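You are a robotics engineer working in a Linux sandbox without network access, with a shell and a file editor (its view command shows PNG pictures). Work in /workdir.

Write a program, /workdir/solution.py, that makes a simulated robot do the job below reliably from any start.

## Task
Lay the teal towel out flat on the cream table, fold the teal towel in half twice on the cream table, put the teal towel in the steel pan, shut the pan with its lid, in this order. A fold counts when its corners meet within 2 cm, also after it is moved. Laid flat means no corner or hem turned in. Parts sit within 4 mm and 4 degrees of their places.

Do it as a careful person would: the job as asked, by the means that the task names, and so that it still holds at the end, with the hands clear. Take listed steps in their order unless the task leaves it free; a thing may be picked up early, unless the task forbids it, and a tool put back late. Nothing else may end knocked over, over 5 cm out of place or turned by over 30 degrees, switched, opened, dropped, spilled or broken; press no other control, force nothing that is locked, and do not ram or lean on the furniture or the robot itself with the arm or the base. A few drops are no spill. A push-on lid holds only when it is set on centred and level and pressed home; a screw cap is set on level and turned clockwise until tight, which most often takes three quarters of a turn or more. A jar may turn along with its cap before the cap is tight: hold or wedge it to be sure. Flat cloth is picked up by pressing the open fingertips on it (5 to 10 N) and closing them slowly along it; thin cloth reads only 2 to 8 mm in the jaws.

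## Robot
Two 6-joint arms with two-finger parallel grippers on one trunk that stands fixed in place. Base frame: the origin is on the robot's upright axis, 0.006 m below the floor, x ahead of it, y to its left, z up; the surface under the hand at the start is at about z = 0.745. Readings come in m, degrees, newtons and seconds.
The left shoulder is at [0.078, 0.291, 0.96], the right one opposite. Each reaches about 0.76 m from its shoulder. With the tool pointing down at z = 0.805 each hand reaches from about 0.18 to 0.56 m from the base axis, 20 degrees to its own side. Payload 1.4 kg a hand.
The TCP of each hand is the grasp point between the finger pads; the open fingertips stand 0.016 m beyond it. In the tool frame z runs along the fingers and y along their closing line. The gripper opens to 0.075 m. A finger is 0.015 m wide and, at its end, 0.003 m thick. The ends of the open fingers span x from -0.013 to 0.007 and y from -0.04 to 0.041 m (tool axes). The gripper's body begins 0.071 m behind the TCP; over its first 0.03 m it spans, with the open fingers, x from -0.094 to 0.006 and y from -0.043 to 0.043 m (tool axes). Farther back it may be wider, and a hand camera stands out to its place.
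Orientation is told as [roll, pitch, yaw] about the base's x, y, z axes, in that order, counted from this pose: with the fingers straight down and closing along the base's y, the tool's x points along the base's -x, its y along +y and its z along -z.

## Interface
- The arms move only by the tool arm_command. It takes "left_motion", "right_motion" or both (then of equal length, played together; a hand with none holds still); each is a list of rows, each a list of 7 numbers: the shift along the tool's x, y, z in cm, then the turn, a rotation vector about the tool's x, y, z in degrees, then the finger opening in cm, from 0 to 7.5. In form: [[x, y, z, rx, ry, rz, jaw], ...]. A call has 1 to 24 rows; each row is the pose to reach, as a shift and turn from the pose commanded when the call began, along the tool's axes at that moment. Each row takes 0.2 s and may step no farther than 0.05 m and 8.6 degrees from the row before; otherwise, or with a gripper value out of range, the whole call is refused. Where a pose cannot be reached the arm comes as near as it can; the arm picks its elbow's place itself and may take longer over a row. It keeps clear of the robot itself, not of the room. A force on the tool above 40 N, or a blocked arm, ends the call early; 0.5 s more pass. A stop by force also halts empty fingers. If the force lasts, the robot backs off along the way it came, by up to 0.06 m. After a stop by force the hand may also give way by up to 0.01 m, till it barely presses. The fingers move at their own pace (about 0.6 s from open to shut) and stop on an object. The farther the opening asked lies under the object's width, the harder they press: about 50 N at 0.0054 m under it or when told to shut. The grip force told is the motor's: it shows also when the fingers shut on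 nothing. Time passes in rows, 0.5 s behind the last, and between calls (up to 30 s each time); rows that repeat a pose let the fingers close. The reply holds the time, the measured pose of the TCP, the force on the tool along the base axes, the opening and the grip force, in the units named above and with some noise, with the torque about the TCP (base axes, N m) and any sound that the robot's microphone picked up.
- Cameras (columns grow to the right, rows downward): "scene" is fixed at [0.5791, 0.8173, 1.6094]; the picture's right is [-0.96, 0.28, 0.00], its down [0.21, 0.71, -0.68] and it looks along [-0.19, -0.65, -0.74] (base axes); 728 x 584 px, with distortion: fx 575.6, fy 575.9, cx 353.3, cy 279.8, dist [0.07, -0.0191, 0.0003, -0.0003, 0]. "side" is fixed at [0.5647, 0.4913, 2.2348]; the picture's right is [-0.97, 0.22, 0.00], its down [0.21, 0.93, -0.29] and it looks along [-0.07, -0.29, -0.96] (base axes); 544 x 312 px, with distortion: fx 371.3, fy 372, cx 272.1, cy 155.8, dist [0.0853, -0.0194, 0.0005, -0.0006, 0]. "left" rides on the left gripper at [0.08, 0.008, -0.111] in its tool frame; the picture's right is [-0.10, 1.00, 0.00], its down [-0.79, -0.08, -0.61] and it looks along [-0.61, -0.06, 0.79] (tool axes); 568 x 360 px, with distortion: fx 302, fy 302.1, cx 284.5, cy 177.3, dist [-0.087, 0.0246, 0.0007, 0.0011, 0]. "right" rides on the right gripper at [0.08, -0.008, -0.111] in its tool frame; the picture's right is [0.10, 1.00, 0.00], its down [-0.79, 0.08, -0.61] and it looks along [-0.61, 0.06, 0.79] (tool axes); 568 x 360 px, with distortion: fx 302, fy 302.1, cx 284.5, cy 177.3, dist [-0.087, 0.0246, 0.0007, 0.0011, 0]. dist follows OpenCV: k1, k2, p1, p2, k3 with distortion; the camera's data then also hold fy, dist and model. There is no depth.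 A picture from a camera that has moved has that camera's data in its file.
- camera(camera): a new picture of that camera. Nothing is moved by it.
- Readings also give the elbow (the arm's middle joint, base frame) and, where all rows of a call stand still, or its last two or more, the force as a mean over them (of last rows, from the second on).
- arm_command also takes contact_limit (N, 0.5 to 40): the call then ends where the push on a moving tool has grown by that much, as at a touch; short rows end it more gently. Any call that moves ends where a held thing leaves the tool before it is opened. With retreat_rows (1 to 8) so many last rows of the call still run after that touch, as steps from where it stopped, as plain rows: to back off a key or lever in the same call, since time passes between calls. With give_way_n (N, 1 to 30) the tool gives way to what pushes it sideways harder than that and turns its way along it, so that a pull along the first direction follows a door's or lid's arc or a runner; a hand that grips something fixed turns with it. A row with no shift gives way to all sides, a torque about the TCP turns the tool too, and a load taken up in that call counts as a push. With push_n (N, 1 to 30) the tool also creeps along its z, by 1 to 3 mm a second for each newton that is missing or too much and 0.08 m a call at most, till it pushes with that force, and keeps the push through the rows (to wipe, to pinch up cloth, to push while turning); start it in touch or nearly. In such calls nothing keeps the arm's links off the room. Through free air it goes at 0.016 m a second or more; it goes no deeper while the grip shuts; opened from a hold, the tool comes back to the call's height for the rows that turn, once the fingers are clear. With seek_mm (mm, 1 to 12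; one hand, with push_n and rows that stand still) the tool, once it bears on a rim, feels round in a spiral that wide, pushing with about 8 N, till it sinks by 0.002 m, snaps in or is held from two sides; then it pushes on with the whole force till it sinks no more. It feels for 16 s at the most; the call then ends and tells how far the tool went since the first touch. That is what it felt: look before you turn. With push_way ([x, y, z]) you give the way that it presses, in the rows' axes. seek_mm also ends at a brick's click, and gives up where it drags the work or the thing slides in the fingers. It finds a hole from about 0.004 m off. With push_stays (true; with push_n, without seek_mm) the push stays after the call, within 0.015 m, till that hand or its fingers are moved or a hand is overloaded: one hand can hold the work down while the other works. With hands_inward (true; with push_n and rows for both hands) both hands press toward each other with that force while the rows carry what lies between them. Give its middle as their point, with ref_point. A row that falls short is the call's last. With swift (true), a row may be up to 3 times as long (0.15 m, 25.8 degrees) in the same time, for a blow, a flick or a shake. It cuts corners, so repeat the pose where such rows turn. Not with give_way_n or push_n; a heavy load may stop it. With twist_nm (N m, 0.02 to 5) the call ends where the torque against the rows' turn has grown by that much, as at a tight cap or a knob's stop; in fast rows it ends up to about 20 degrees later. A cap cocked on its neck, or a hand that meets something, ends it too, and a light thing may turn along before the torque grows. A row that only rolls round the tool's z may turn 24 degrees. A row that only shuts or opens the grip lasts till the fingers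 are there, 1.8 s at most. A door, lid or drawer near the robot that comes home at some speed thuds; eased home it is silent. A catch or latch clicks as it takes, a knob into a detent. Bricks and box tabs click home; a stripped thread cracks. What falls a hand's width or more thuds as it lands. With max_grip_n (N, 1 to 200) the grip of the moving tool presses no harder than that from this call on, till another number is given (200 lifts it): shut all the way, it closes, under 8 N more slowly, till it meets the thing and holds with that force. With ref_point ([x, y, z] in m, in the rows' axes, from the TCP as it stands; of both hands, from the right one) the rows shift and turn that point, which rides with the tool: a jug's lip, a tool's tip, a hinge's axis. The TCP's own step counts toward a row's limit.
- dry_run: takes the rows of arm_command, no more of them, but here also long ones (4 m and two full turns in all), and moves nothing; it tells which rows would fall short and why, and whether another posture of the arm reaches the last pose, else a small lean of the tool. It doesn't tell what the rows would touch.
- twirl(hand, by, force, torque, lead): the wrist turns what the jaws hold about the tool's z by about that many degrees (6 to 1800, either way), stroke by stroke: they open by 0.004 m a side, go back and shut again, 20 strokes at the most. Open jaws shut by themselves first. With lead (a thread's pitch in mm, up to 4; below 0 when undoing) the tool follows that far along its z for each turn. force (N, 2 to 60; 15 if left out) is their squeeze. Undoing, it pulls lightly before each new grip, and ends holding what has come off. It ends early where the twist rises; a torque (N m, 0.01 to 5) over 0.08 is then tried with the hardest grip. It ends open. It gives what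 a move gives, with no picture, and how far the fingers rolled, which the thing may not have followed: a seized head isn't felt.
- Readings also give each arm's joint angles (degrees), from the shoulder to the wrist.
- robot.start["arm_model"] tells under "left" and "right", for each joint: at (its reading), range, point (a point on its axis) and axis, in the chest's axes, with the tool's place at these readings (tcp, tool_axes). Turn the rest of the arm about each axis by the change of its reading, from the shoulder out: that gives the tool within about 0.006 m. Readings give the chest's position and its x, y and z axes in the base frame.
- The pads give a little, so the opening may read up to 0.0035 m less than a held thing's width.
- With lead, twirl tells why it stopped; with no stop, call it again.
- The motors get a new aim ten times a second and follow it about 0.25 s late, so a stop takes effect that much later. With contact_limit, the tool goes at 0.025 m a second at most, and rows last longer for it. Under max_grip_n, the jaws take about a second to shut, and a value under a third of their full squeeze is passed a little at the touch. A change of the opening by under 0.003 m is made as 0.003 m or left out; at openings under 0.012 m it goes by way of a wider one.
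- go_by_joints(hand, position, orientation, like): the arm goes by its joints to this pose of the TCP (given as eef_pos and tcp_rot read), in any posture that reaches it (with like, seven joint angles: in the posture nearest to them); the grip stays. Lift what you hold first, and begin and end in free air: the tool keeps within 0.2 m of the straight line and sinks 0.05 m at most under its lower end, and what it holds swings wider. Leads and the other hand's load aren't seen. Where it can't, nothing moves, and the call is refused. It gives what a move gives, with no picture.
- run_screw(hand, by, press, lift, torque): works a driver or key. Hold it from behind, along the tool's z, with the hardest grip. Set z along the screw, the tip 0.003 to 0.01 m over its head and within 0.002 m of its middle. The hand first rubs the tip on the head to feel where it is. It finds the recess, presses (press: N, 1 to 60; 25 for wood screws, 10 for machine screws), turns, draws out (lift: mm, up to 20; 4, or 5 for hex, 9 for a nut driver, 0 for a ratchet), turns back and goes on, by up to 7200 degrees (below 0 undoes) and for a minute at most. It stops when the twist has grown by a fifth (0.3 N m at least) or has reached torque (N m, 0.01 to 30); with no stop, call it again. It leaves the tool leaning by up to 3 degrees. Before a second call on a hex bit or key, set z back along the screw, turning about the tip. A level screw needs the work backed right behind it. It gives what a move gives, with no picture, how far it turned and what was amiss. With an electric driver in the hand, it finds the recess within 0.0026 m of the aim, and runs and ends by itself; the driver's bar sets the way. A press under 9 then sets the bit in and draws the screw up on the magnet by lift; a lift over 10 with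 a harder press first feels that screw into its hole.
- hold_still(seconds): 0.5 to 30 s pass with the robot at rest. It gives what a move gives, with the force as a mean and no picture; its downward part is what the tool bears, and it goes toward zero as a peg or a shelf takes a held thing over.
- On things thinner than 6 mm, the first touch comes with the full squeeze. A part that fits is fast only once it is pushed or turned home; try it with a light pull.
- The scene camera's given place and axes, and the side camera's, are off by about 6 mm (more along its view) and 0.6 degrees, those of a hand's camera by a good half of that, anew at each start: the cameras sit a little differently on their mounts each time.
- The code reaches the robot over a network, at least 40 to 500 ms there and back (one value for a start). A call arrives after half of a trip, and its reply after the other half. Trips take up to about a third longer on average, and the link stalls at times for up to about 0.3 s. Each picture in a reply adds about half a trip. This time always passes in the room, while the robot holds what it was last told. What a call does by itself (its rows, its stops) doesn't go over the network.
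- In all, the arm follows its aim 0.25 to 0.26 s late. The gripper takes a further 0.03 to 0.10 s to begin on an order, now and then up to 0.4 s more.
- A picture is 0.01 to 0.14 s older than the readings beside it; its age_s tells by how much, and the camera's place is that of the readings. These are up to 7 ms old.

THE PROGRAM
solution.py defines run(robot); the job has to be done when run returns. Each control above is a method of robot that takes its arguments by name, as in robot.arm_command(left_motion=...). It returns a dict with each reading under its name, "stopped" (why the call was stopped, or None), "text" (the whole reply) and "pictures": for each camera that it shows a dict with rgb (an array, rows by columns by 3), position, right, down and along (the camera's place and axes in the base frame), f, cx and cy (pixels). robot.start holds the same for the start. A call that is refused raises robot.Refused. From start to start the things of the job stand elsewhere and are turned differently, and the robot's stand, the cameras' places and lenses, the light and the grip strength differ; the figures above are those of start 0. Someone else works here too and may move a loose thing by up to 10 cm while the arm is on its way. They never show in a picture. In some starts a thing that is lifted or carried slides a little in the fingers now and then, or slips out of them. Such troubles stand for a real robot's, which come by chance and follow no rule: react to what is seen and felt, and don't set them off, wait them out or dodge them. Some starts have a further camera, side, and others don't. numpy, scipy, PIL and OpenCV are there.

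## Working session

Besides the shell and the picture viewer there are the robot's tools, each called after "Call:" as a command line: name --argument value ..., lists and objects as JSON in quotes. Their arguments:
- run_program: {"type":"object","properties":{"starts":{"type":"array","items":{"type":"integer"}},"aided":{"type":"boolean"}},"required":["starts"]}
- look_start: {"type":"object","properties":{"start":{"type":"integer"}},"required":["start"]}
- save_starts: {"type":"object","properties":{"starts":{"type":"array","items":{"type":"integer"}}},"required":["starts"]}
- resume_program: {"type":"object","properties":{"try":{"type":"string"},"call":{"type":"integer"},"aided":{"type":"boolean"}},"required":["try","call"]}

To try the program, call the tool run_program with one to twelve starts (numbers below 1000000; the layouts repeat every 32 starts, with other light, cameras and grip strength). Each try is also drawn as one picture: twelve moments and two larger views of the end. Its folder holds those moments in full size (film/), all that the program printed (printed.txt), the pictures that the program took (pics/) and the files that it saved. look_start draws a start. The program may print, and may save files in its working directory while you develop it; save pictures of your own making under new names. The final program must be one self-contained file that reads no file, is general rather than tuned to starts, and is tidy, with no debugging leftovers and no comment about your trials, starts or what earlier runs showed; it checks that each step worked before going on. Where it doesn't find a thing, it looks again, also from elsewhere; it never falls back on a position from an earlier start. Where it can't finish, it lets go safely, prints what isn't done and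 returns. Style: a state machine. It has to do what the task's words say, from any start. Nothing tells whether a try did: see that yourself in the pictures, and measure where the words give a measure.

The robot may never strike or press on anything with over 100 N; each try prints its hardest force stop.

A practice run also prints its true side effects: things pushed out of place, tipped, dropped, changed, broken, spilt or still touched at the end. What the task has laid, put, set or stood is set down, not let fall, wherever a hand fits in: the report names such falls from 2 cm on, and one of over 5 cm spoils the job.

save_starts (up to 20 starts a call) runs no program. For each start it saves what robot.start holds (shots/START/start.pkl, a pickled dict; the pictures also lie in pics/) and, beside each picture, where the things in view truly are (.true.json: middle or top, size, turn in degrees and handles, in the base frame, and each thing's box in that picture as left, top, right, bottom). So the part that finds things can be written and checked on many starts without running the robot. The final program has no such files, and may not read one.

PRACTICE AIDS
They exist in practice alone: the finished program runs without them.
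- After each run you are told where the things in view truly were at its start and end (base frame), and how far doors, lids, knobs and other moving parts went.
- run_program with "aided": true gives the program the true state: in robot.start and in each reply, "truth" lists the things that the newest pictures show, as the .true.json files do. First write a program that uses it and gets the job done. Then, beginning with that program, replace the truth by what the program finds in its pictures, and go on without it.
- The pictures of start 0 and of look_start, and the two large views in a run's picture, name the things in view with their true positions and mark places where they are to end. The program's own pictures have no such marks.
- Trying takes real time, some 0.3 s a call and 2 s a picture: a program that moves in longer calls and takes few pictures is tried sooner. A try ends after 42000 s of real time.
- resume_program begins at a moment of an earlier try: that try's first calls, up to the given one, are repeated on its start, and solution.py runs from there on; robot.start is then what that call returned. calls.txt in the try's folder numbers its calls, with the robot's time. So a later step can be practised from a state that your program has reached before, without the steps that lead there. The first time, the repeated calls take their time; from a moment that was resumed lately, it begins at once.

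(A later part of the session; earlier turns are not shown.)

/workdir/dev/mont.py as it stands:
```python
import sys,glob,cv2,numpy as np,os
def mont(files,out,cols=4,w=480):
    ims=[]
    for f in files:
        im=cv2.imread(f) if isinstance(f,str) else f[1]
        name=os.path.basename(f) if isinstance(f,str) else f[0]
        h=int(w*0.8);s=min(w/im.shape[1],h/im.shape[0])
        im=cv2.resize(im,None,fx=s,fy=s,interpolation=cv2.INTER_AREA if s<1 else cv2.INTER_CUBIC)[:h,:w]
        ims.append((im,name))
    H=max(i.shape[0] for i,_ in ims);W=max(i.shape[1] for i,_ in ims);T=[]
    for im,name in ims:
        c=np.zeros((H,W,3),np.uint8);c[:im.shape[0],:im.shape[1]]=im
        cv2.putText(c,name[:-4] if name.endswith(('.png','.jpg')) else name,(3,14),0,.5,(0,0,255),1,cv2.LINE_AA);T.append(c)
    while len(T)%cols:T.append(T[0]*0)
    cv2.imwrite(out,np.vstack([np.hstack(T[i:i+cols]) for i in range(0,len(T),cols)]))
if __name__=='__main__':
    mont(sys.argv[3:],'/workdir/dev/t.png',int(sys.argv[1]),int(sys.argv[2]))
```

```bash
cd /workdir; cat src/50_body.py src/60_world.py
```

```text
# ---------------------------------------------------------------- moving the arms

class StepFailed(Exception):
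    """A step didn't work; the state machine looks again and retries."""


# The joints after the swing, for an arm that is drawn in and looks ahead.
WATCHING = np.array([-35, 115, 62, 0, 0]) * DEG


def tool_axes(yaw, lean=0.0, tilt=0.0):
    """Fingers down and closing across the heading yaw; lean points them ahead, tilt to the left."""
    return turn(UP * yaw) @ turn([tilt, 0.0, 0.0]) @ turn([0.0, -lean, 0.0]) @ TOOL_DOWN


def rest_posture(hand, swing):
    """The arm drawn in, its hand high, swung outward by that angle."""
    return np.array([SIDE[hand] * swing, -8 * DEG, 102 * DEG, 80 * DEG, 0.0, 0.0])


def tip_pose(point, axes):
    """The pose that has the middle of the fingertips at the point."""
    return Pose(np.asarray(point, float) - axes @ TIP, axes)


def arms_gap(postures):
    return ball_gap(*(arm_balls(hand, postures[hand]) for hand in HANDS))


class Body:
    """The robot's controls, in true poses: the calibration is applied both ways."""

    ROW_SHIFT, ROW_TURN, ROWS_A_CALL = 0.047, 8.2 * DEG, 24
    LAG_SHIFT, LAG_TURN = 0.004, 0.6 * DEG
    EMPTY = 0.0012

    def __init__(self, robot):
        self.robot = robot
        self.readings = robot.start
        self.aim = {hand: self.read_pose(hand) for hand in HANDS}
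        self.jaw = {hand: min(self.opening(hand), JAW_OPEN) for hand in HANDS}
        self.rest_joints = {hand: list(robot.start[hand + "_joint angles"]) for hand in HANDS}
        self.lenses = {name: Picture(name, robot.start["pictures"][name]) for name in HANDS + ("scene",)}
        self.calibration = Calibration({hand: self.aim[hand].inverse() @ self.lenses[hand].told for hand in HANDS})

    def read_pose(self, hand):
        spin = Rotation.from_euler("xyz", self.readings[hand + "_tcp_rot"], degrees=True).as_matrix()
        return Pose(np.array(self.readings[hand + "_eef_pos"], float), spin @ TOOL_DOWN)

    def opening(self, hand):
        return float(self.readings[hand + "_opening"])

    def holds(self, hand):
        return self.jaw[hand] < self.EMPTY < self.opening(hand)

    def pose(self, hand):
        return self.calibration.true_pose(hand, posture_for(hand, self.read_pose(hand)))

    def tip(self, hand):
        return self.pose(hand).to_base(TIP)

    def yaw(self, hand):
        """The yaw that the hand would have if it were stood upright."""
        axes = self.aimed_pose(hand).axes
        lean = np.cross(axes[:, 2], -UP)
        return bearing(-turn(unit(lean) * np.arccos(np.clip(-axes[2, 2], -1, 1))) @ axes[:, 0])

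    def posture(self, hand):
        return posture_for(hand, self.pose(hand))

    def aimed_pose(self, hand):
        return self.calibration.true_pose(hand, posture_for(hand, self.aim[hand]))

    def aimed_posture(self, hand):
        return posture_for(hand, self.aimed_pose(hand))

    def reaches(self, hand, pose, margin=3 * DEG):
        """Within the joints' ranges and clear of the robot's trunk and of the arm's own links."""
        posture = self.calibration.read_posture(hand, pose)
        if slack(posture) < margin:
            return False
        balls = arm_balls(hand, posture + self.calibration.joint_errors[hand])
        own, upper = balls[:len(HAND_BALLS)], balls[len(HAND_BALLS):len(HAND_BALLS) + 6]
        return min(box_gap(own[:, :3], own[:, 3], DECK), box_gap(balls[:, :3], balls[:, 3], MAST),
                   ball_gap(own, upper)) > 0.012

    def has_room(self, hand, pose):
        """Clear of the other arm, unless that one is free to make way."""
        other = OTHER[hand]
        return not self.holds(other) or arms_gap({hand: posture_for(hand, pose), other: self.aimed_posture(other)}) > 0.02

    def reaching_pose(self, hand, point, axes):
        """The fingertips at the point, the hand tipped away from its shoulder no more than it needs to get there."""
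        hinge = unit(np.cross(point - SHOULDER[hand], UP))
        for angle in sorted(np.arange(-39, 106, 3) * DEG, key=abs):
            pose = tip_pose(point, turn(angle * hinge) @ axes)
            if self.reaches(hand, pose):
                return pose
        raise StepFailed("a place is out of reach")

    def as_read(self, hand, pose):
        """What to ask of the robot for a true pose."""
        posture = self.calibration.read_posture(hand, pose)
        if slack(np.r_[posture[:5], 0.0]) < 0:
            posture = self.calibration.read_posture(hand, self.reaching_pose(hand, pose.to_base(TIP), pose.axes))
        return forward(hand, np.clip(posture, POSTURE_LOW, POSTURE_HIGH))[0]

    def look(self, name):
        picture = Picture(name, self.robot.camera(camera=name)["pictures"][name])
        if name in HANDS:
            picture.posture = posture_for(name, picture.told @ self.calibration.mounts[name].inverse())
        picture.camera = self.calibration.camera(picture)
        for hand in HANDS:
            if hand != name:
                picture.hide_balls(arm_balls(hand, self.posture(hand)))
            picture.hide_fingers(self.pose(hand), self.opening(hand))
        for box in (DECK, MAST):
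            picture.hide_hull(box_corners(box, 12))
        return picture

    def move(self, paths, speed=1.0, **options):
        """As play, for paths that end in free air, where the readings show what the aim truly is."""
        done = self.play(paths, speed, **options)
        for hand in paths:
            read, aim = self.read_pose(hand), self.aim[hand]
            shift, twist = aim.p - read.p, turn_vector(read.axes.T @ aim.axes)
            self.aim[hand] = Pose(read.p + unit(shift) * min(length(shift), self.LAG_SHIFT),
                                  read.axes @ turn(unit(twist) * min(length(twist), self.LAG_TURN)))
        return done

    def play(self, paths, speed=1.0, **options):
        """Go through lists of (pose, jaw) for each hand; None keeps either. False if stopped on the way."""
        rows = {hand: [(self.aim[hand], self.jaw[hand])] for hand in paths}
        for leg in zip(*paths.values()):
            ends, count = {}, 1
            for hand, (pose, jaw) in zip(paths, leg):
                start, start_jaw = rows[hand][-1]
                end = start if pose is None else self.as_read(hand, pose)
                ends[hand] = (start, end, start_jaw, start_jaw if jaw is None else jaw)
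                count = max(count, int(np.ceil(length(end.p - start.p) / (self.ROW_SHIFT * speed))),
                            int(np.ceil(length(turn_vector(start.axes.T @ end.axes)) / (self.ROW_TURN * speed ** 0.5))))
            for hand, (start, end, start_jaw, end_jaw) in ends.items():
                rows[hand] += [(start.towards(end, share), start_jaw + share * (end_jaw - start_jaw))
                               for share in np.arange(1, count + 1) / count]
        total = len(next(iter(rows.values())))
        return all(self.send({hand: rows[hand][first:first + self.ROWS_A_CALL] for hand in rows}, options)
                   for first in range(1, total, self.ROWS_A_CALL))

    def send(self, rows, options):
        motions = {}
        for hand in rows:
            back = self.aim[hand].inverse()
            motions[hand + "_motion"] = [
                np.r_[100 * (back @ pose).p, turn_vector((back @ pose).axes) / DEG, np.clip(100 * jaw, 0, 7.5)].tolist()
                for pose, jaw in rows[hand]]
        try:
            self.readings = self.robot.arm_command(**motions, **options)
        except self.robot.Refused as refusal:
            raise StepFailed(f"a move was refused: {refusal}") from refusal
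        stopped = self.readings["stopped"] or "out of reach" in self.readings["text"]
        for hand in rows:
            if stopped:
                self.take_up_aim(hand, [(self.aim[hand], self.jaw[hand])] + rows[hand])
            else:
                self.aim[hand], self.jaw[hand] = rows[hand][-1]
        return not stopped

    def take_up_aim(self, hand, rows):
        """After a stop the aim lies on the rows' line, as far along as the tool got."""
        read = self.read_pose(hand)
        passed = [(a.towards(b, share), jaw) for (a, _), (b, jaw) in zip(rows, rows[1:]) for share in np.linspace(0, 1, 21)]
        pose, self.jaw[hand] = min(
            passed, key=lambda row: length(row[0].p - read.p) + 0.05 * np.linalg.norm(row[0].axes - read.axes))
        self.aim[hand] = read if "measured" in self.readings["text"] or length(pose.p - read.p) > 0.008 else pose

    def sink(self, hand, pose, jaw, heights=(0.03, 0.018, 0.008, 0.0), **options):
        """Come down to a pose step by step, each step making up for what the last one missed sideways."""
        offset = np.zeros(3)
        for index, height in enumerate(heights):
            if not self.play({hand: [(pose.shifted(offset + UP * height), jaw)]}, 0.25 if index else 0.7, **options):
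                raise StepFailed("a hand was held up on its way down")
            offset = np.clip(offset + 0.8 * at_height(pose.p - self.pose(hand).p, 0.0), -0.012, 0.012)

    def wait(self, seconds):
        self.readings = self.robot.hold_still(seconds=seconds)

    def route(self, goals):
        """Postures on the way to these, joint by joint; None if the robot would be in its own way."""
        now = {hand: self.aimed_posture(hand) for hand in HANDS}
        count = max(1, int(np.ceil(max(np.abs(goals[hand] - now[hand]).max() for hand in goals) / (14 * DEG))))
        steps = [{hand: now[hand] + share * (goals[hand] - now[hand]) for hand in goals}
                 for share in np.arange(1, count + 1) / count]
        return steps if all(arms_gap({**now, **step}) > min(0.01, arms_gap(now) - 0.002) for step in steps) else None

    def travel(self, goals, jaw=None, speed=1.0):
        """Go through free air to a posture for each hand, and make sure of getting there."""
        steps = self.route(goals)
        if steps is None:
            for hand in itertools.filterfalse(self.holds, HANDS):
                self.follow(self.route({hand: rest_posture(hand, 10 * DEG)}) or [], None, speed)
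            steps = self.route(goals)
        if steps is None or not self.follow(steps, jaw, speed):
            raise StepFailed("an arm was held up on its way")
        for _ in range(3):
            astray = [hand for hand in goals if length(self.pose(hand).p - forward(hand, goals[hand])[0].p) > 0.012]
            if not astray:
                return
            self.follow([{hand: goals[hand] for hand in astray}], jaw, speed)
        raise StepFailed("a hand didn't reach its place")

    def go_to(self, hand, pose, jaw=None):
        self.travel({hand: posture_for(hand, self.reaching_pose(hand, pose.to_base(TIP), pose.axes))}, jaw)

    def draw_in(self, hand):
        """Bring an empty hand to rest, if need be by the robot's own way."""
        posture = rest_posture(hand, 15 * DEG)
        try:
            self.travel({hand: posture}, JAW_OPEN)
        except StepFailed:
            pose = forward(hand, posture)[0]
            with suppress(self.robot.Refused):
                self.readings = self.robot.go_by_joints(
                    hand=hand, position=pose.p.tolist(), like=self.rest_joints[hand],
                    orientation=Rotation.from_matrix(pose.axes @ TOOL_DOWN).as_euler("xyz", degrees=True).tolist())
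                self.aim[hand] = self.read_pose(hand)

    def follow(self, steps, jaw, speed):
        paths = {}
        for hand in steps[0] if steps else ():
            floor = min(self.aimed_pose(hand).p[2], forward(hand, steps[-1][hand])[0].p[2])
            poses = [forward(hand, step[hand])[0] for step in steps]
            paths[hand] = [(pose.shifted(UP * max(0.0, floor - pose.p[2])), jaw) for pose in poses]
        return not paths or self.move(paths, speed)


# ---------------------------------------------------------------- what is known of the table

class Scene:
    """The table, the lid and the pan, and the looks that keep their places up to date."""

    SURE, LIKELY = 0.7, 0.5

    def __init__(self, body):
        self.body = body
        self.table_z = 0.74
        self.places = {}
        self.table = None

    def clear_view(self, points):
        """Draw the arms in so that the scene camera sees these points."""
        camera = self.body.lenses["scene"].told.p
        goals = {}
        for hand in HANDS:
            def cost(swing):
                balls = arm_balls(hand, rest_posture(hand, swing))
                gaps = segment_distance(balls[:, None, :3], points[None], camera) - balls[:, 3:]
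                return np.mean(gaps.min(axis=0) < 0.02) + 0.03 * abs(swing - 15 * DEG)

            goals[hand] = rest_posture(hand, min(np.arange(-30, 121, 15) * DEG, key=cost))
        self.body.travel(goals, JAW_OPEN)

    def viewpoints(self, hand, target, distances):
        """Free postures from which the hand's camera has the target between the open fingertips."""
        mount = self.body.calibration.mount(hand)
        sight = unit(np.array([0.008, 0, FINGERTIP]) - mount.p)
        found = []
        for yaw, ahead, aside, distance in itertools.product(np.arange(-140, 141, 20), (-24, -12, 0, 12, 24),
                                                             (-24, -12, 0, 12, 24), distances):
            axes = turn([aside * DEG, -ahead * DEG, 0]) @ tool_axes(yaw * DEG)
            pose = Pose(target - axes @ (mount.p + distance * sight), axes)
            if pose.p[2] > self.table_z + 0.13 and pose.p[0] < 0.62 and self.body.reaches(hand, pose, 7 * DEG):
                found.append(posture_for(hand, pose))
        return found

    def view(self, hand, target, distance):
        """A picture of a place on the table, from as steeply above it as the hand gets."""
        body, target = self.body, at_height(target, self.table_z)
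        options = [q for q in self.viewpoints(hand, target, (distance, 1.25 * distance))
                   if arms_gap({hand: q, OTHER[hand]: body.posture(OTHER[hand])}) > 0.05]

        def cost(posture):
            sight = (forward(hand, posture)[0] @ body.calibration.mount(hand)).p - target
            return length(unit(sight)[:2]) + length(sight) + 0.12 * length(posture - body.posture(hand))

        if options:
            body.travel({hand: min(options, key=cost)}, JAW_OPEN)
        return body.look(hand)

    def gap_to_things(self, pose, jaw, names=("lid", "pan")):
        """How far a hand at this pose is from the lid and from the pan."""
        balls = np.vstack([HAND_BALLS[:2] + [0, side * jaw / 2, 0, -0.004] for side in (1, -1)] + [HAND_BALLS[2:]])
        return min(box_gap(self.places[name].from_base(pose.to_base(balls[:, :3])), balls[:, 3], box)
                   for name in names for box in SOLIDS[name])

    def floor(self, spot):
        """The height of what a towel lies on there."""
        return self.table_z + SOLIDS["lid"][0, 1, 2] * (outside(self.places["lid"], OUTER_HALF, spot) < 0)

    def tour(self, hand, targets):
        """Pictures of each target from postures as unlike as can be."""
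        chosen = []
        away = rest_posture(OTHER[hand], 70 * DEG)
        for target, count in targets:
            options = [q for q in self.viewpoints(hand, target, (0.36, 0.46, 0.6))
                       if arms_gap({hand: q, OTHER[hand]: away}) > 0.04]
            for _ in range(count if options else 0):
                chosen.append(max(options, key=lambda q: min([length((q - c) * [1, 1, 1, 1, 1.5, 1]) for c in chosen] + [2])
                                  - 3 * length(forward(hand, q)[0].p - target)))
        pictures = []
        while chosen:
            chosen.sort(key=lambda q: -np.abs(q - self.body.posture(hand)).max())
            self.body.travel({hand: chosen.pop(), OTHER[hand]: away}, JAW_OPEN)
            pictures.append(self.body.look(hand))
        return pictures

    def search(self):
        """Find the lid and the pan roughly, anywhere on the table."""
        area = at_height(plan_grid((0.42, 0), 0, 0.6, 0.1)[:, 3:10].reshape(-1, 2), self.table_z)
        self.clear_view(area)
        found = {}
        pictures = [self.body.look("scene")]
        for swing in (-35, 0, 35, 70, None):
            for picture, name in itertools.product(pictures, FRAMES):
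                score, place = search_frame(picture, name, self.table_z,
                                            avoid=found["lid"][1] if name == "pan" and "lid" in found else None)
                if score > found.get(name, (0.45,))[0]:
                    found[name] = (score, place)
            if swing is None or len(found) == 2 and min(score for score, _ in found.values()) > 0.55:
                break
            self.body.travel({hand: rest_posture(hand, swing * DEG) for hand in HANDS})
            pictures = [self.body.look(hand) for hand in HANDS]
        if len(found) < 2:
            raise StepFailed("the lid or the pan wasn't found")
        self.places = {name: place for name, (_, place) in found.items()}

    def calibrate(self):
        """Look at the lid and the pan with every camera, and fit one true frame to it all."""
        self.search()
        pictures = [self.body.look("scene")]
        for hand in HANDS:
            near, far = sorted((place.p for place in self.places.values()), key=lambda p: length(p - SHOULDER[hand]))
            pictures += self.tour(hand, [(far, 3), (near, 4)])
        self.fit_to(pictures)
        self.table = find_table(pictures, self.places)

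    def fit_to(self, pictures):
        """First by the lid, which is hard to mistake, then by both things."""
        fixes, misfits = [], []
        for names, doubt in ((["lid"], 8), (FRAMES, 4), (FRAMES, 1.5)):
            known = {fix.picture.name for fix in fixes} | {"scene"}
            for name in FRAMES:
                self.places[name], _ = refine_place(pictures[:1], name, self.places[name])
            fixes = [fix_camera(picture, name, self.places[name], doubt if picture.name in known else 8)
                     for picture in pictures for name in names
                     if picture.name == "scene" or length(picture.project(self.places[name].p) - picture.middle) < 150]
            fixes = [fix for fix in fixes if fix]
            if fixes:
                self.places, misfits = self.body.calibration.fit(fixes, self.places, pictures)
        self.table_z = self.places["lid"].p[2]
        agreeing = Counter(fix.picture.name for fix, misfit in zip(fixes, misfits) if misfit < 5)
        if min(agreeing[hand] for hand in HANDS) < 2:
            raise StepFailed("the cameras don't agree")

    def nearer_hand(self, point):
        return min(HANDS, key=lambda hand: length((point[:2] - SHOULDER[hand][:2])))

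    def locate(self, name, pictures):
        """Bring a thing's place up to date; False if the pictures don't show it near its last place."""
        known = self.places[name]
        place, share = refine_place(pictures, name, known)
        if share < self.SURE or length(place.p - known.p) > 0.01:
            other = next(self.places[key] for key in FRAMES if key != name)
            for picture in pictures:
                _, rough = search_frame(picture, name, self.table_z, known.p, 0.36, avoid=other)
                if rough is not None:
                    anew, agreeing = refine_place(pictures, name, rough, (9, 5, 3))
                    if agreeing > share + 0.1:
                        place, share = anew, agreeing
        if share > self.LIKELY:
            self.places[name] = place
        return share > self.LIKELY

    def has_moved(self, name):
        """Whether the scene camera shows a thing at another place than its last."""
        known = self.places[name]
        self.locate(name, [self.body.look("scene")])
        if length(self.places[name].p - known.p) < 0.015 and abs(wrap(self.places[name].yaw - known.yaw, np.pi)) < 4 * DEG:
            self.places[name] = known
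        return self.places[name] is not known

    def find(self, name):
        """Look at a thing from close by and, if it isn't there, search for it."""
        for distance in (0.4, 0.55, 0.45):
            centre = self.places[name].p
            if self.locate(name, [self.view(self.nearer_hand(centre), centre, distance)]):
                return self.places[name]
            if distance > 0.5:
                self.search()
        raise StepFailed(f"the {name} wasn't found")

    def survey(self, pictures, height, centre, beside):
        """The towel's outline, with further looks at the parts that these pictures don't show."""
        for _ in range(4):
            outline = Outline(pictures, self.table_z + height, centre, 0.65, True, beside)
            if len(outline.cut_off) < 12:
                break
            spot = outline.cut_off[length(outline.cut_off - outline.cells.mean(axis=0)).argmax()]
            pictures = pictures + [self.view(self.nearer_hand(spot), spot, 0.38)]
        return outline

    def overview(self, centre):
        """A picture of the table with the arms out of the way; things that were moved are found anew."""
        around = plan_grid(centre, 0, 0.28, 0.07).reshape(-1, 2)
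        rims = [border(place.p, place.yaw, OUTER_HALF)[::5] for place in self.places.values()]
        self.clear_view(at_height(np.vstack([around] + rims), self.table_z))
        picture = self.body.look("scene")
        for name in FRAMES:
            if not self.locate(name, [picture]):
                centre = self.places[name].p
                self.locate(name, [self.view(self.nearer_hand(centre), centre, 0.45)])
        for wall in SOLIDS["pan"]:
            picture.hide_hull(self.places["pan"].to_base(box_corners(wall)))
        return picture
```

```bash
cd /workdir; cat dev/harness.py dev/job.py dev/build.sh dev/ed.py dev/brief.py dev/snap.sh; cat dev/exp_b4.py
```

```text
# ======== development harness (not part of the final program)
import pickle as _pk, sys as _sys, time as _time, traceback as _tb
np.set_printoptions(precision=3, suppress=True, linewidth=220)
TRUTH = {}
class Logged:
    def __init__(s, robot):
        s.r = robot; s.start = robot.start; s.Refused = robot.Refused; s.n = 0; s.t = 0
        s.f = open('calls.pkl', 'wb'); s.keep('start', {}, robot.start)
    def keep(s, name, kw, r):
        for x in r.get('truth') or []: TRUTH[x['name'].split()[-1]] = x
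        s.t = r.get('t', s.t)
        c = dict(r); c['pictures'] = {k: dict(v, rgb=cv2.imencode('.png', v['rgb'])[1]) for k, v in r.get('pictures', {}).items()}
        _pk.dump((name, kw, c), s.f); s.f.flush()
        if r.get('stopped') and 'as was asked' not in r['stopped'] and not ('push_n' in kw and 'left the tool' in r['stopped']): print('   STOP', s.n, r['stopped'].split(';')[0][11:100])
        for k in r:
            if any(w in k for w in ('sound', 'short', 'heard', 'note')): print('   NOTE', s.n, k, r[k])
    def __getattr__(s, name):
        def call(**kw):
            s.n += 1; r = getattr(s.r, name)(**kw); s.keep(name, kw, r); return r
        return call
def logged(fn):
    def go(robot):
        global ROBOT
        out = _sys.stdout; _sys.stdout = open('log.txt', 'w', buffering=1); t0 = _time.time()
        try:
            ROBOT = Logged(robot); fn(ROBOT)
        except Exception:
            _tb.print_exc(file=_sys.stdout); out.write(_tb.format_exc()[-300:])
        finally:
            print('real', round(_time.time() - t0), 'cpu', round(_time.process_time())); _sys.stdout = out
    return go

# ======== job harness
import io as _io
JOB=None
def dbg(*a): print('    ',ROBOT.n,*[np.round(x,4).tolist() if isinstance(x,(np.ndarray,float)) else x for x in a])
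def mm(v): return np.round(np.asarray(v,float)*1000).astype(int).tolist()
def true_corners(): return np.array(TRUTH['towel']['own_corners']) if 'towel' in TRUTH else np.zeros((4,3))
def truth_line():
    if 'towel' not in TRUTH: return ''
    c=true_corners()-UP*JOB.scene.table_z;d=length(c[:,None,:2]-c[None,:,:2])
    if d.max()<.08: JOB.z4=c[:,2];k=np.argsort(c[:,2]);return f"GAP {d.max()*1000:.0f} {mm(c[k]-np.r_[c[:,:2].mean(0),0])} at {mm(c[:,:2].mean(0))}"
    if max(d[1,2],d[0,3])<.06: return f"gaps {mm((c[1]-c[2])*np.sign(c[1,2]-c[2,2]))} {mm((c[0]-c[3])*np.sign(c[0,2]-c[3,2]))} at {mm(c[[1,0]])}"
    return f"open {TRUTH['towel']['lies_open']} {mm(c)}"
def err(name,place):
    if name not in TRUTH: return f"{name} {mm(place.p)} {place.yaw/DEG:.1f}"
    T=TRUTH[name];c=np.array(T.get('centre') or T['top']);h={'lid':.02,'pan':.03,'table':0}[name]
    return f"{name} err {mm(place.to_base([0,0,h])-c)} {wrap(place.yaw/DEG-T['yaw']-90*(name=='table'),180):.1f}"
def dbg_lid(tag,place,share,guess): dbg(tag,err('lid',place),f"tilt {np.arccos(min(1,place.axes[2,2]))/DEG:.1f}/{TRUTH.get('lid',{}).get('tilt')} share {share:.2f} z {mm(place.p[2]-JOB.scene.table_z)} guess",err('lid',guess))
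def dbg_shape(s): dbg('shape',mm(s.centre),f'yaw {s.yaw/DEG:.0f} area {s.outline.area:.3f}','size',mm(s.size),'w',mm(s.widths),'l',mm(s.lengths),'ang',[round(a/DEG) for a in s.angles.values()],'rag',mm(s.raggedness),'|',truth_line())
def dbg_end(tag,angle):
    if 'towel' not in TRUTH: return dbg(tag,JOB.body.opening('right'))
    ROBOT.camera(camera='right');c=true_corners()-UP*JOB.scene.table_z
    if tag=='up': JOB.order=np.argsort(JOB.z4)
    c=c[getattr(JOB,'order',np.arange(4))];w=heading(angle);d=c[:,:2]-c[:,:2].mean(0)
    dbg(tag,f"o{JOB.body.opening('right')*1000:.1f} GAP {length(d[:,None]-d).max()*1000:.0f}",mm(np.c_[d@leftward(w),-d@w,c[:,2]]))
def dbg_final():
    if 'lid' in TRUTH: L,P=TRUTH['lid'],TRUTH['pan'];dbg('LID',mm(np.array(L['centre'])-P['centre']),wrap(L['yaw']-P['yaw'],180),'tilt',L['tilt'],truth_line())
class _P(_pk.Pickler):
    def persistent_id(s,o):
        if o is ROBOT: return 'ROBOT'
        if isinstance(o,type) and globals().get(o.__name__) is o and o.__module__==Job.__module__: return o.__name__
class _U(_pk.Unpickler):
    def persistent_load(s,k): return globals()[k]
def snapshot(job):
    import zlib
    for p in job.body.lenses.values(): p.rgb=p.hidden=None
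    f=_io.BytesIO();o=job.shape and job.shape.outline
    if o: keep=o.grid,o.mask;o.grid=o.mask=None
    _P(f).dump(job)
    if o: o.grid,o.mask=keep
    with open('snaps.pkl','ab') as g: _pk.dump((ROBOT.n,zlib.compress(f.getvalue())),g)
def _wrap(name):
    fn=getattr(Job,name)
    def go(self):
        if name in globals().get('STOP_AT',()) or ROBOT.t>globals().get('MAX_T',1500): print(ROBOT.n,'stop at',name);snapshot(self);return State.DONE
        snapshot(self);print(ROBOT.n,f't{ROBOT.t:.0f}',name.upper(),[round(self.body.opening(h)*1000,1) for h in HANDS if self.body.jaw[h]<.002] or '')
        try: nxt=fn(self)
        except StepFailed as e:
            print('   FAILED at',ROBOT.n,' < '.join(f'{f.name}:{f.lineno}' for f in _tb.extract_tb(e.__traceback__)[:0:-1]));raise
        if 'after' in globals(): nxt=after(self,name,nxt)
        if name=='calibrate': dbg(*[err(n,p) for n,p in self.scene.places.items()],err('table',self.scene.table))
        if name=='clear_site': dbg('site',mm(self.site.p[:2]),round(self.site.yaw/DEG),'lid gap',mm(outside(self.site,TOWEL_HALF,border(self.scene.places['lid'].p,self.scene.places['lid'].yaw,OUTER_HALF)).min()))
        if name in('grab','take_tail','take_flap','take_hem') and 'towel' in TRUTH:
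            ROBOT.camera(camera='scene');dbg('held',*[(h[0],int(length(true_corners()-self.body.tip(h)).argmin()),mm(length(true_corners()-self.body.tip(h)).min())) for h in HANDS if self.body.holds(h)])
        return nxt
    setattr(Job,name,go)
_loc=Scene.locate
def _locate(self,name,pictures):
    old=self.places[name];ok=_loc(self,name,pictures);share=refine_place(pictures,name,self.places[name],(2,))[1];moved=length(old.p-self.places[name].p)
    if not ok or share<.7 or moved>.008 or pictures[0].name!='scene': dbg('locate',pictures[0].name,ok,f'{share:.2f} moved',mm(moved),err(name,self.places[name]))
    return ok
Scene.locate=_locate
@logged
def run(robot):
    global JOB
    for s in State:
        if hasattr(Job,s.name.lower()): _wrap(s.name.lower())
    if 'SNAP' in globals():
        import zlib
        JOB=_U(_io.BytesIO(zlib.decompress(SNAP))).load();JOB.body.wait(.5)
        if 'tweak' in globals(): tweak(JOB)
    else: JOB=Job(robot)
    JOB.run()

def dbg_rel(tag,v,seat):
    if 'lid' not in TRUTH: return dbg(tag,v)
    ROBOT.camera(camera='right');L,P=TRUTH['lid'],TRUTH['pan'];d=np.array(L['centre'])-P['centre']
    dbg(tag,v,f"{mm(d@seat.axes)} {wrap(L['yaw']-P['yaw'],180):.0f} t{L['tilt']}")

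def dbg_held(hand,out):
    if 'towel' not in TRUTH: return dbg('held2',JOB.body.opening(hand))
    c=true_corners()-JOB.body.tip(hand);ax=JOB.body.pose(hand).axes;k=np.argsort(length(c))
    if length(c[k[2]])>.1: k=k[:2];JOB.pair=k[np.argsort(-c[k]@ax[:,2])]
    dbg('held2',f"o{JOB.body.opening(hand)*1000:.1f}",mm(-c[JOB.pair]@ax))
#!/bin/bash
cd /workdir; cat src/*.py > solution.py
if [ -n "$1" ]; then cat dev/harness.py "$@" >> solution.py; fi
python3 -m py_compile solution.py && echo built
python3 /workdir/dev/undef.py
import glob
def F(k): return glob.glob(f'/workdir/src/{k}_*.py')[0] if isinstance(k,int) or k=='00' else '/workdir/'+k
def sub(f,a,b,n=1):
    f=F(f);s=open(f).read();assert a in s,(f,a);open(f,'w').write(s.replace(a,b,n))
def put(f,head,new):
    """replace the def/class that starts with head by new"""
    f=F(f);L=open(f).read().split('\n');k=[i for i,l in enumerate(L) if l.lstrip().startswith(head)];assert len(k)==1,(head,k);i=k[0];ind=len(L[i])-len(L[i].lstrip());j=i+1
    while j<len(L) and (not L[j].strip() or len(L[j])-len(L[j].lstrip())>ind): j+=1
    while not L[j-1].strip(): j-=1
    open(f,'w').write('\n'.join(L[:i]+new.strip('\n').split('\n')+L[j:]) if new else '\n'.join(L[:i-1]+L[j:]))
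def add(f,new): open(F(f),'a').write(new)
import sys,glob,re
AB=dict(CALIBRATE='cal',CLEAR_SITE='cs',INSPECT='I',GRAB='G',TAKE_TAIL='t',HAND_OVER='h',STRETCH='S',TAKE_FLAP='flap',TAKE_HEM='hem',LAY_OUT='L',SMOOTH='sm',FOLD_ONCE='F1',FOLD_AGAIN='F2',RECOVER='')
for f in sorted(glob.glob(f'/workdir/runs/{sys.argv[1]}_*/log.txt'),key=lambda f:int(f.split('start')[1].split('/')[0])):
    o=[]
    for l in open(f):
        m=re.match(r'(\d+) t(\d+) ([A-Z_]+)',l)
        if m:o.append(AB.get(m[3],m[3].lower())+('@'+m[1] if m[3] in('FOLD_ONCE','FOLD_AGAIN','STOW','SHUT_PAN','LAY_OUT') else ''))
        elif ' shape ' in l:
            t=l.split('| ')[1].strip();o[-1]+='('+(t.split()[1] if t.startswith(('open','GAP')) else t.split(' at')[0][5:].replace(' ','') if t else l.split('area ')[1].split()[0])+')'
        elif ' span ' in l:o[-1]+=l.split()[-1][1:4]
        elif 'FAILED' in l:o.append('!'+l.split()[2]+':'+l.split()[3].split(':')[0])
        elif ' laid ' in l and 'GAP' in l:o[-1]+='('+l.split()[4]+')'
        elif ' LID ' in l:o.append(re.sub(r' \[\[.*','',l.split('LID')[1].strip()))
        elif 'Error' in l:o.append(l.strip())
    print(f.split('start')[1].split('/')[0]+':',*[x for x in o if x])
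#!/bin/bash
# snap.sh RUN CALL : embed the job's state at that call
python3 - "$@" <<'P' > /workdir/dev/snap.py
import sys,pickle
f=open('/workdir/runs/%s/snaps.pkl'%sys.argv[1].replace('_','_start'),'rb');got=None
while True:
    try:n,b=pickle.load(f)
    except EOFError:break
    if n==int(sys.argv[2]):got=b
assert got
print('SNAP=',repr(got))
P
Job.MOST_VISITS=100
import json as _json
_rng=np.random.default_rng()
pick=lambda *v:v[_rng.integers(len(v))]
def _rel(w):
    c=true_corners()-UP*JOB.scene.table_z;c=c[JOB.order];d=c[:,:2]-c[1:3,:2].mean(0)
    return [mm(np.c_[-JOB.end*d@leftward(w),-d@w,c[:,2]]),mm(length(d[:,None]-d).max())]
_ha=Hands.holds_all
Hands.holds_all=lambda s,g:_ha(s,g) or g.layers==4 and s.body.opening(g.hand)>.003
def cycle(self,X,real):
    b,H,z=self.body,self.hands,self.scene.table_z;S=self.shape;e=self.end;u=e*S.along;corner=S.corners[1,e];R=dict(X,real=real,n0=ROBOT.n,before=_rel(u),e=e);GRIPS[4].update(X)
    g=next((t for t in self.stowing_grips(e) if H.can_take(t,corner-S.across*t.from_corner,u)),None)
    if g is None: raise StepFailed('no grip')
    if real: pan=self.scene.find('pan');g2,a,steps=self.plan_stowing(pan);centre=pan.p[:2]
    else:
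        centre=self.site.p[:2]+[-.045,-.08 if e>0 else 0];a=self.site.yaw+e*np.pi/2;g2=g;d=heading(a-e*20*DEG)
        steps=[(centre+s*d,h,a-e*X['psi']*DEG,t) for s,h,t in ((-0.05,0.32,0),(-0.135,0.235,X['hang']),(-0.08,0.175,X['hang']),(0.025,0.09,X['E']/2),(0.085,X['h'],X['E']))]
    H.take_end(g,corner,u);ops=[b.opening('right')]
    R['grip']=mm(-(true_corners()[self.order]-b.tip('right'))@b.pose('right').axes)
    s=b.tip('right')[:2];ang=steps[0][2]+wrap(bearing(u)-steps[0][2])
    H.carry_end(g,[(s,.025,ang,g.tilt),(s-.02*u,.12,ang,22),(s-.02*u,.3,ang,12),steps[0]],.5);b.look('right');w=heading(a);R['hang_']=_rel(w);ops+=[b.opening('right')]
    R['held']=mm(-(true_corners()[self.order]-b.tip('right'))@b.pose('right').axes)
    H.carry_end(g2,steps,.5);R['down']=_rel(w);ops+=[b.opening('right')]
    H.release('right',heading(steps[-1][2]),((0,0),(.012,0),(.024,.012),(.03,.06)),.04)
    if real:
        picture=self.scene.view('right',pan.p,.4)
        for wall in SOLIDS['pan']: picture.hide_hull(pan.to_base(box_corners(wall+[[-.003],[.003]])))
        picture.towel&=~picture.hidden
    else: picture=self.scene.view('right',centre,.36)
    self.shape=S=Shape(self.outline([picture],2*CLOTH,True),a-e*np.pi/2)
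    if _rel(w)[1]<50: self.scene.view('right',S.corners[1,e],.28)
    print('CYCLE',_json.dumps(dict(R,n=ROBOT.n,after=_rel(e*S.along),ops=np.round(np.array(ops)*1000,1).tolist(),take=round(g.lean/DEG),put=round(g2.lean/DEG),end=steps[-1][3],size=mm(S.size),w=mm(S.widths),l=mm(S.lengths),rag=mm(S.raggedness),area=S.outline.area,dyaw=round(wrap(S.yaw-a+e*np.pi/2)/DEG),off=mm([-e*(S.centre-centre)@leftward(w),(S.centre-centre)@w]),corner=S.corners[1,e].tolist(),yaw=S.yaw)))
    return _rel(w)[1]
def _stow(self):
    self.order=np.argsort(self.z4)
    self.body.travel({'left':rest_posture('left',30*DEG)})
    N=pick(3,4,6)
    for k in range(N):
        X=dict(fc=pick(.018,.026),t0=pick(12,18),t1=pick(28,40),depth=pick(.028,.038),psi=17,hang=pick(0,-25),E=pick(15,30),h=.03)
        gap=cycle(self,X,k==N-1)
        if gap>32 or min(self.shape.widths)<.1: break
    self.stowed=False;self.folds=0;self.hems=[]
    return State.INSPECT
Job.stow=_stow
_fa=Job.fold_again
def _fa2(self):
    t=pick((14,42),(28,42),(14,28));GRIPS[2].update(t0=t[0],t1=t[1]);dbg('tilts',t);return _fa(self)
Job.fold_again=_fa2
```

```bash
cd /workdir; cat dev/t55.py dev/t56.py; cat dev/load.py; cat dev/exp_l.py; ls dev/*.py | tr '\n' ' '
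```

```text
exec(open('/workdir/dev/load.py').read())
# collect steep pictures of stacked corners (2 or 4 layers) with truth
out=pickle.load(open('/workdir/dev/corners2.pkl','rb')) if os.path.exists('/workdir/dev/corners2.pkl') else []
for run in sum((runs(k) for k in sys.argv[1:]),[]):
    ns=logs(run,'FOLD_ONCE')
    if not ns or any(o['run']==run for o in out): continue
    job,R=job_at(run,ns[0]);b=job.body;z=job.scene.table_z;T=None;rd=None
    for n,(name,kw,r) in enumerate(R.c):
        T=None
        for x in r.get('truth') or []:
            if 'towel' in x['name']:T=np.array(x['own_corners']);mid=np.array(x['centre']);op=x['lies_open']
            if x['name']=='steel pan':pan=np.array(x.get('centre') or x['top'])
        if 'right_opening' in r: rd=r
        if name!='camera' or kw['camera'] not in HANDS or T is None or n<ns[0] or min(rd[h+'_opening'] for h in HANDS)<.025 or T[:,2].max()>z+.05: continue
        D=length(T[:,None,:2]-T[:,:2])
        groups=[[0,1,2,3]] if D.max()<.06 else [[1,2],[0,3]] if max(D[1,2],D[0,3])<.04 and D[0,1]>.42 and op>.45 else []
        for g in groups:
            C=T[g];C=C[np.argsort(C[:,2])];p=picture_at(R,b,n);d=p.camera.p-C.mean(0);px=p.project(C.mean(0))
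            if not(25<px[0]<543 and 25<px[1]<335) or p.hidden[int(px[1]),int(px[0])] or length(d)>.5: continue
            out.append(dict(run=run,n=n,T=C,mid=mid,z=z,hand=kw['camera'],raw=r['pictures'][kw['camera']],cam=(p.camera.p,p.camera.axes),hidden=np.packbits(p.hidden>0),inpan=length((mid-pan)[:2])<.08,dist=length(d),el=np.arcsin(unit(d)[2])/DEG,az=bearing(d)/DEG))
pickle.dump(out,open('/workdir/dev/corners2.pkl','wb'))
print(len(out),Counter((len(o['T']),o['inpan'],int(o['dist']*20)/20,int(o['el']/15)*15) for o in out).most_common(16))
exec(open('/workdir/dev/load.py').read())
O=pickle.load(open('/workdir/dev/corners2.pkl','rb'))
def pic(o):
    p=Picture(o['hand'],dict(o['raw'],rgb=cv2.imdecode(o['raw']['rgb'],1)));p.camera=Pose(*o['cam']);p.hidden=np.unpackbits(o['hidden']).reshape(p.hidden.shape);return p
def frame(o):
    """out (along), side (across) directions of the corner"""
    d=(o['T'].mean(0)-o['mid'])[:2];e=1 if (len(o['T'])==2 and d[1]>0) or (len(o['T'])==4 and o['run'] in('074_start13',)) else -1
    out=heading(bearing(d)+e*(34 if len(o['T'])==4 else 18.5)*DEG);return out,-e*leftward(out)
def crop(o,marks=()):
    p=pic(o);out,side=frame(o);c=o['T'][:,:2].mean(0);s=np.arange(-.025,.055,.0004);h=o['z']+(.008 if len(o['T'])==2 else .02)
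    g=at_height(c-s[:,None,None]*side-s[None,:,None]*out,h);im=sample(p.rgb,p.project(g));t=sample(p.towel,p.project(g))>.5
    im=np.ascontiguousarray(np.clip(im*170/np.percentile(im[t][:,1],80),0,255).astype(np.uint8))
    for q,col in [(o['T'][-1,:2],(255,0,0))]+[(m,(255,255,0)) for m in marks]: cv2.circle(im,(int(((c-q)@out+.025)/.0004),int(((c-q)@side+.025)/.0004)),2,col,-1)
    return im
if 't56' in sys.argv[0]:
    S=[o for o in O if eval(sys.argv[1])];print(len(S));S=S[::max(1,len(S)//32)][:32]
    mont([(f"{o['run'][1:].replace('start','')} {o['n']} e{o['el']:.0f}",crop(o)) for o in S],'/workdir/dev/t.png',8,200)
import glob,pickle,json,sys,time
sys.path.insert(0,'/workdir/dev')
from mont import mont
for f in sorted(glob.glob('/workdir/src/*.py')): exec(compile(open(f).read(),f,'exec'))
np.set_printoptions(precision=3,suppress=True,linewidth=200)
SHOTS=sorted(int(f.split('/')[-1]) for f in glob.glob('/workdir/shots/*'))
def shot(s):
    d=pickle.load(open(f'/workdir/shots/{s}/start.pkl','rb'))
    t=json.load(open(f'/workdir/shots/{s}/pics/000_scene.true.json'))['things']
    return d,{x['name'].split()[-1]:x for x in t}
def rpose(d,h): return Pose(np.array(d[h+'_eef_pos']),Rotation.from_euler('xyz',d[h+'_tcp_rot'],degrees=True).as_matrix()@TOOL_DOWN)
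def calls(run):
    out=[]
    with open(f'/workdir/runs/{run}/calls.pkl','rb') as f:
        while True:
            try: out.append(pickle.load(f))
            except EOFError: return out
def decode(r):
    r=dict(r);r['pictures']={k:dict(v,rgb=cv2.imdecode(v['rgb'],1)) for k,v in r['pictures'].items()};return r
class Replay:
    class Refused(Exception):pass
    def __init__(s,run):
        s.c=calls(run);s.n=0;s.truth={};s.start=s.get(0)
    def get(s,n):
        r=decode(s.c[n][2])
        for x in r.get('truth') or []: s.truth[x['name'].split()[-1]]=x
        return r
    def __getattr__(s,name):
        def call(**kw):
            s.n+=1;assert s.c[s.n][0]==name,(s.n,name);return s.get(s.n)
        return call
def picture_at(R,b,n):
    k=n
    while 'left_eef_pos' not in R.c[k][2]:k-=1
    b.readings=R.c[k][2];R.n=n-1;p=b.look(R.c[n][1]['camera']);p.n=n;p.readings=b.readings;return p
import io,zlib,os,re
def snaps(run):
    out={}
    with open(f'/workdir/runs/{run}/snaps.pkl','rb') as f:
        while True:
            try:n,b=pickle.load(f);out[n]=b
            except EOFError:return out
class _U(pickle.Unpickler):
    def persistent_load(s,k): return s.R if k=='ROBOT' else globals()[k]
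def job_at(run,n,R=None):
    S=snaps(run);k=max(x for x in S if x<=n);u=_U(io.BytesIO(zlib.decompress(S[k])));u.R=R or Replay(run);u.R.n=k;return u.load(),u.R
def runs(k): return [os.path.basename(d) for d in sorted(glob.glob(f'/workdir/runs/{k}_*'))]
def logs(run,word): return [int(m.group(1)) for m in re.finditer(r'^ *(\d+) (?:t\d+ )?'+word,open(f'/workdir/runs/{run}/log.txt').read(),re.M)]
def pics(R,b,lo,hi): return [picture_at(R,b,n) for n in range(lo,hi+1) if R.c[n][0]=='camera']
dbg=dbg_lid=dbg_shape=dbg_end=lambda *a:None
MAX_T=2500;STOP_AT=('recover','fetch_lid','grab','stow','inspect')
PATHS=dict(
 now=[(0.14,.17,80),(0.13,.14,80),(0.06,.112,80),(0.01,.075,65),(-.04,.035,45),(-.09,.02,28)],
 taut=[(0.24,.17,80),(0.23,.135,80),(0.13,.112,80),(0.05,.075,65),(-.03,.035,45),(-.09,.02,28)],
 taut50=[(0.2,.17,50),(0.19,.14,50),(0.11,.115,50),(0.04,.075,50),(-.03,.035,45),(-.09,.02,28)],
 slack=[(0.14,.17,80),(0.13,.135,80),(0.085,.105,80),(0.04,.06,70),(-.02,.03,50),(-.09,.02,28)],
 fast=[(0.2,.17,80),(0.19,.145,80),(0.1,.1,80),(0.03,.06,65),(-.04,.035,45),(-.09,.02,28)])
def _f1(self):
    body, hands, corners = self.body, self.hands, self.shape.corners
    c=true_corners();K={}
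    for h in HANDS: k=np.argsort(-SIDE[h]*c[:,1])[:2];K[h]=k[np.argsort(c[k,0])]
    for hand in HANDS: hands.pinch_middle(hand, corners[-1, SIDE[hand]], corners[1, SIDE[hand]])
    span = length(body.tip("left") - body.tip("right"))
    hands.carry(self.both((0.02, 0.12, span), (0.07, 0.2, span)), 0.5,{hand: self.site.yaw - SIDE[hand] * np.pi / 2 for hand in HANDS})
    span = hands.tighten(0.46);last=[(0.07,.2,0)];base={h:body.aimed_pose(h).axes for h in HANDS};res={}
    def go(steps,speed):
        S=refined(np.array(steps));W=self.both(*[(x,hh,span) for x,hh,_ in S])
        hands.guide({h:[body.reaching_pose(h,p,turn(-self.site.axes[:,1]*s[2]*DEG)@base[h]) for p,s in zip(W[h],S)] for h in HANDS},speed)
    for name in X['seq']:
        P=PATHS[name];go(last+[P[0]],.6);body.wait(1.);c=true_corners();hang=[mm((c[K[h][0]]-c[K[h][1]])[[0,2]]) for h in HANDS]
        go(P,1. if name=='fast' else .4);c=true_corners()
        res.setdefault(name,[]).append(' '.join(f'{a[0]},{a[1]}>{mm(c[K[h][0]]-c[K[h][1]])[0]}' for a,h in zip(hang,HANDS)));last=[P[-1],(0,.13,45)]
    for k,v in res.items(): print(k,' | '.join(v))
    return State.INSPECT
Job.fold_once=_f1
dev/base0.py dev/brief.py dev/ed.py dev/err1.py dev/err2.py dev/exp_a.py dev/exp_b.py dev/exp_b2.py dev/exp_b3.py dev/exp_b4.py dev/exp_c.py dev/exp_cal.py dev/exp_d.py dev/exp_e.py dev/exp_f.py dev/exp_g.py dev/exp_h.py dev/exp_l.py dev/exp_lib.py dev/exp_lib2.py dev/exp_p.py dev/exp_s.py dev/exp_t.py dev/exp_u.py dev/exp_v.py dev/exp_w.py dev/harness.py dev/ik0.py dev/job.py dev/kin.py dev/load.py dev/mont.py dev/overview.py dev/show.py dev/snap.py dev/snap_11.py dev/state.py dev/t1.py dev/t10.py dev/t11.py dev/t12.py dev/t13.py dev/t14.py dev/t15.py dev/t16.py dev/t17.py dev/t18.py dev/t19.py dev/t2.py dev/t20.py dev/t21.py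 dev/t22.py dev/t23.py dev/t24.py dev/t25.py dev/t26.py dev/t3.py dev/t30.py dev/t31.py dev/t32.py dev/t33.py dev/t34.py dev/t35.py dev/t36.py dev/t37.py dev/t4.py dev/t40.py dev/t41.py dev/t42.py dev/t43.py dev/t44.py dev/t45.py dev/t46.py dev/t47.py dev/t48.py dev/t49.py dev/t5.py dev/t50.py dev/t51.py dev/t52.py dev/t53.py dev/t54.py dev/t55.py dev/t56.py dev/t57.py dev/t58.py dev/t59.py dev/t6.py dev/t60.py dev/t61.py dev/t62.py dev/t7.py dev/t8.py dev/t9.py dev/undef.py dev/var.py 
```

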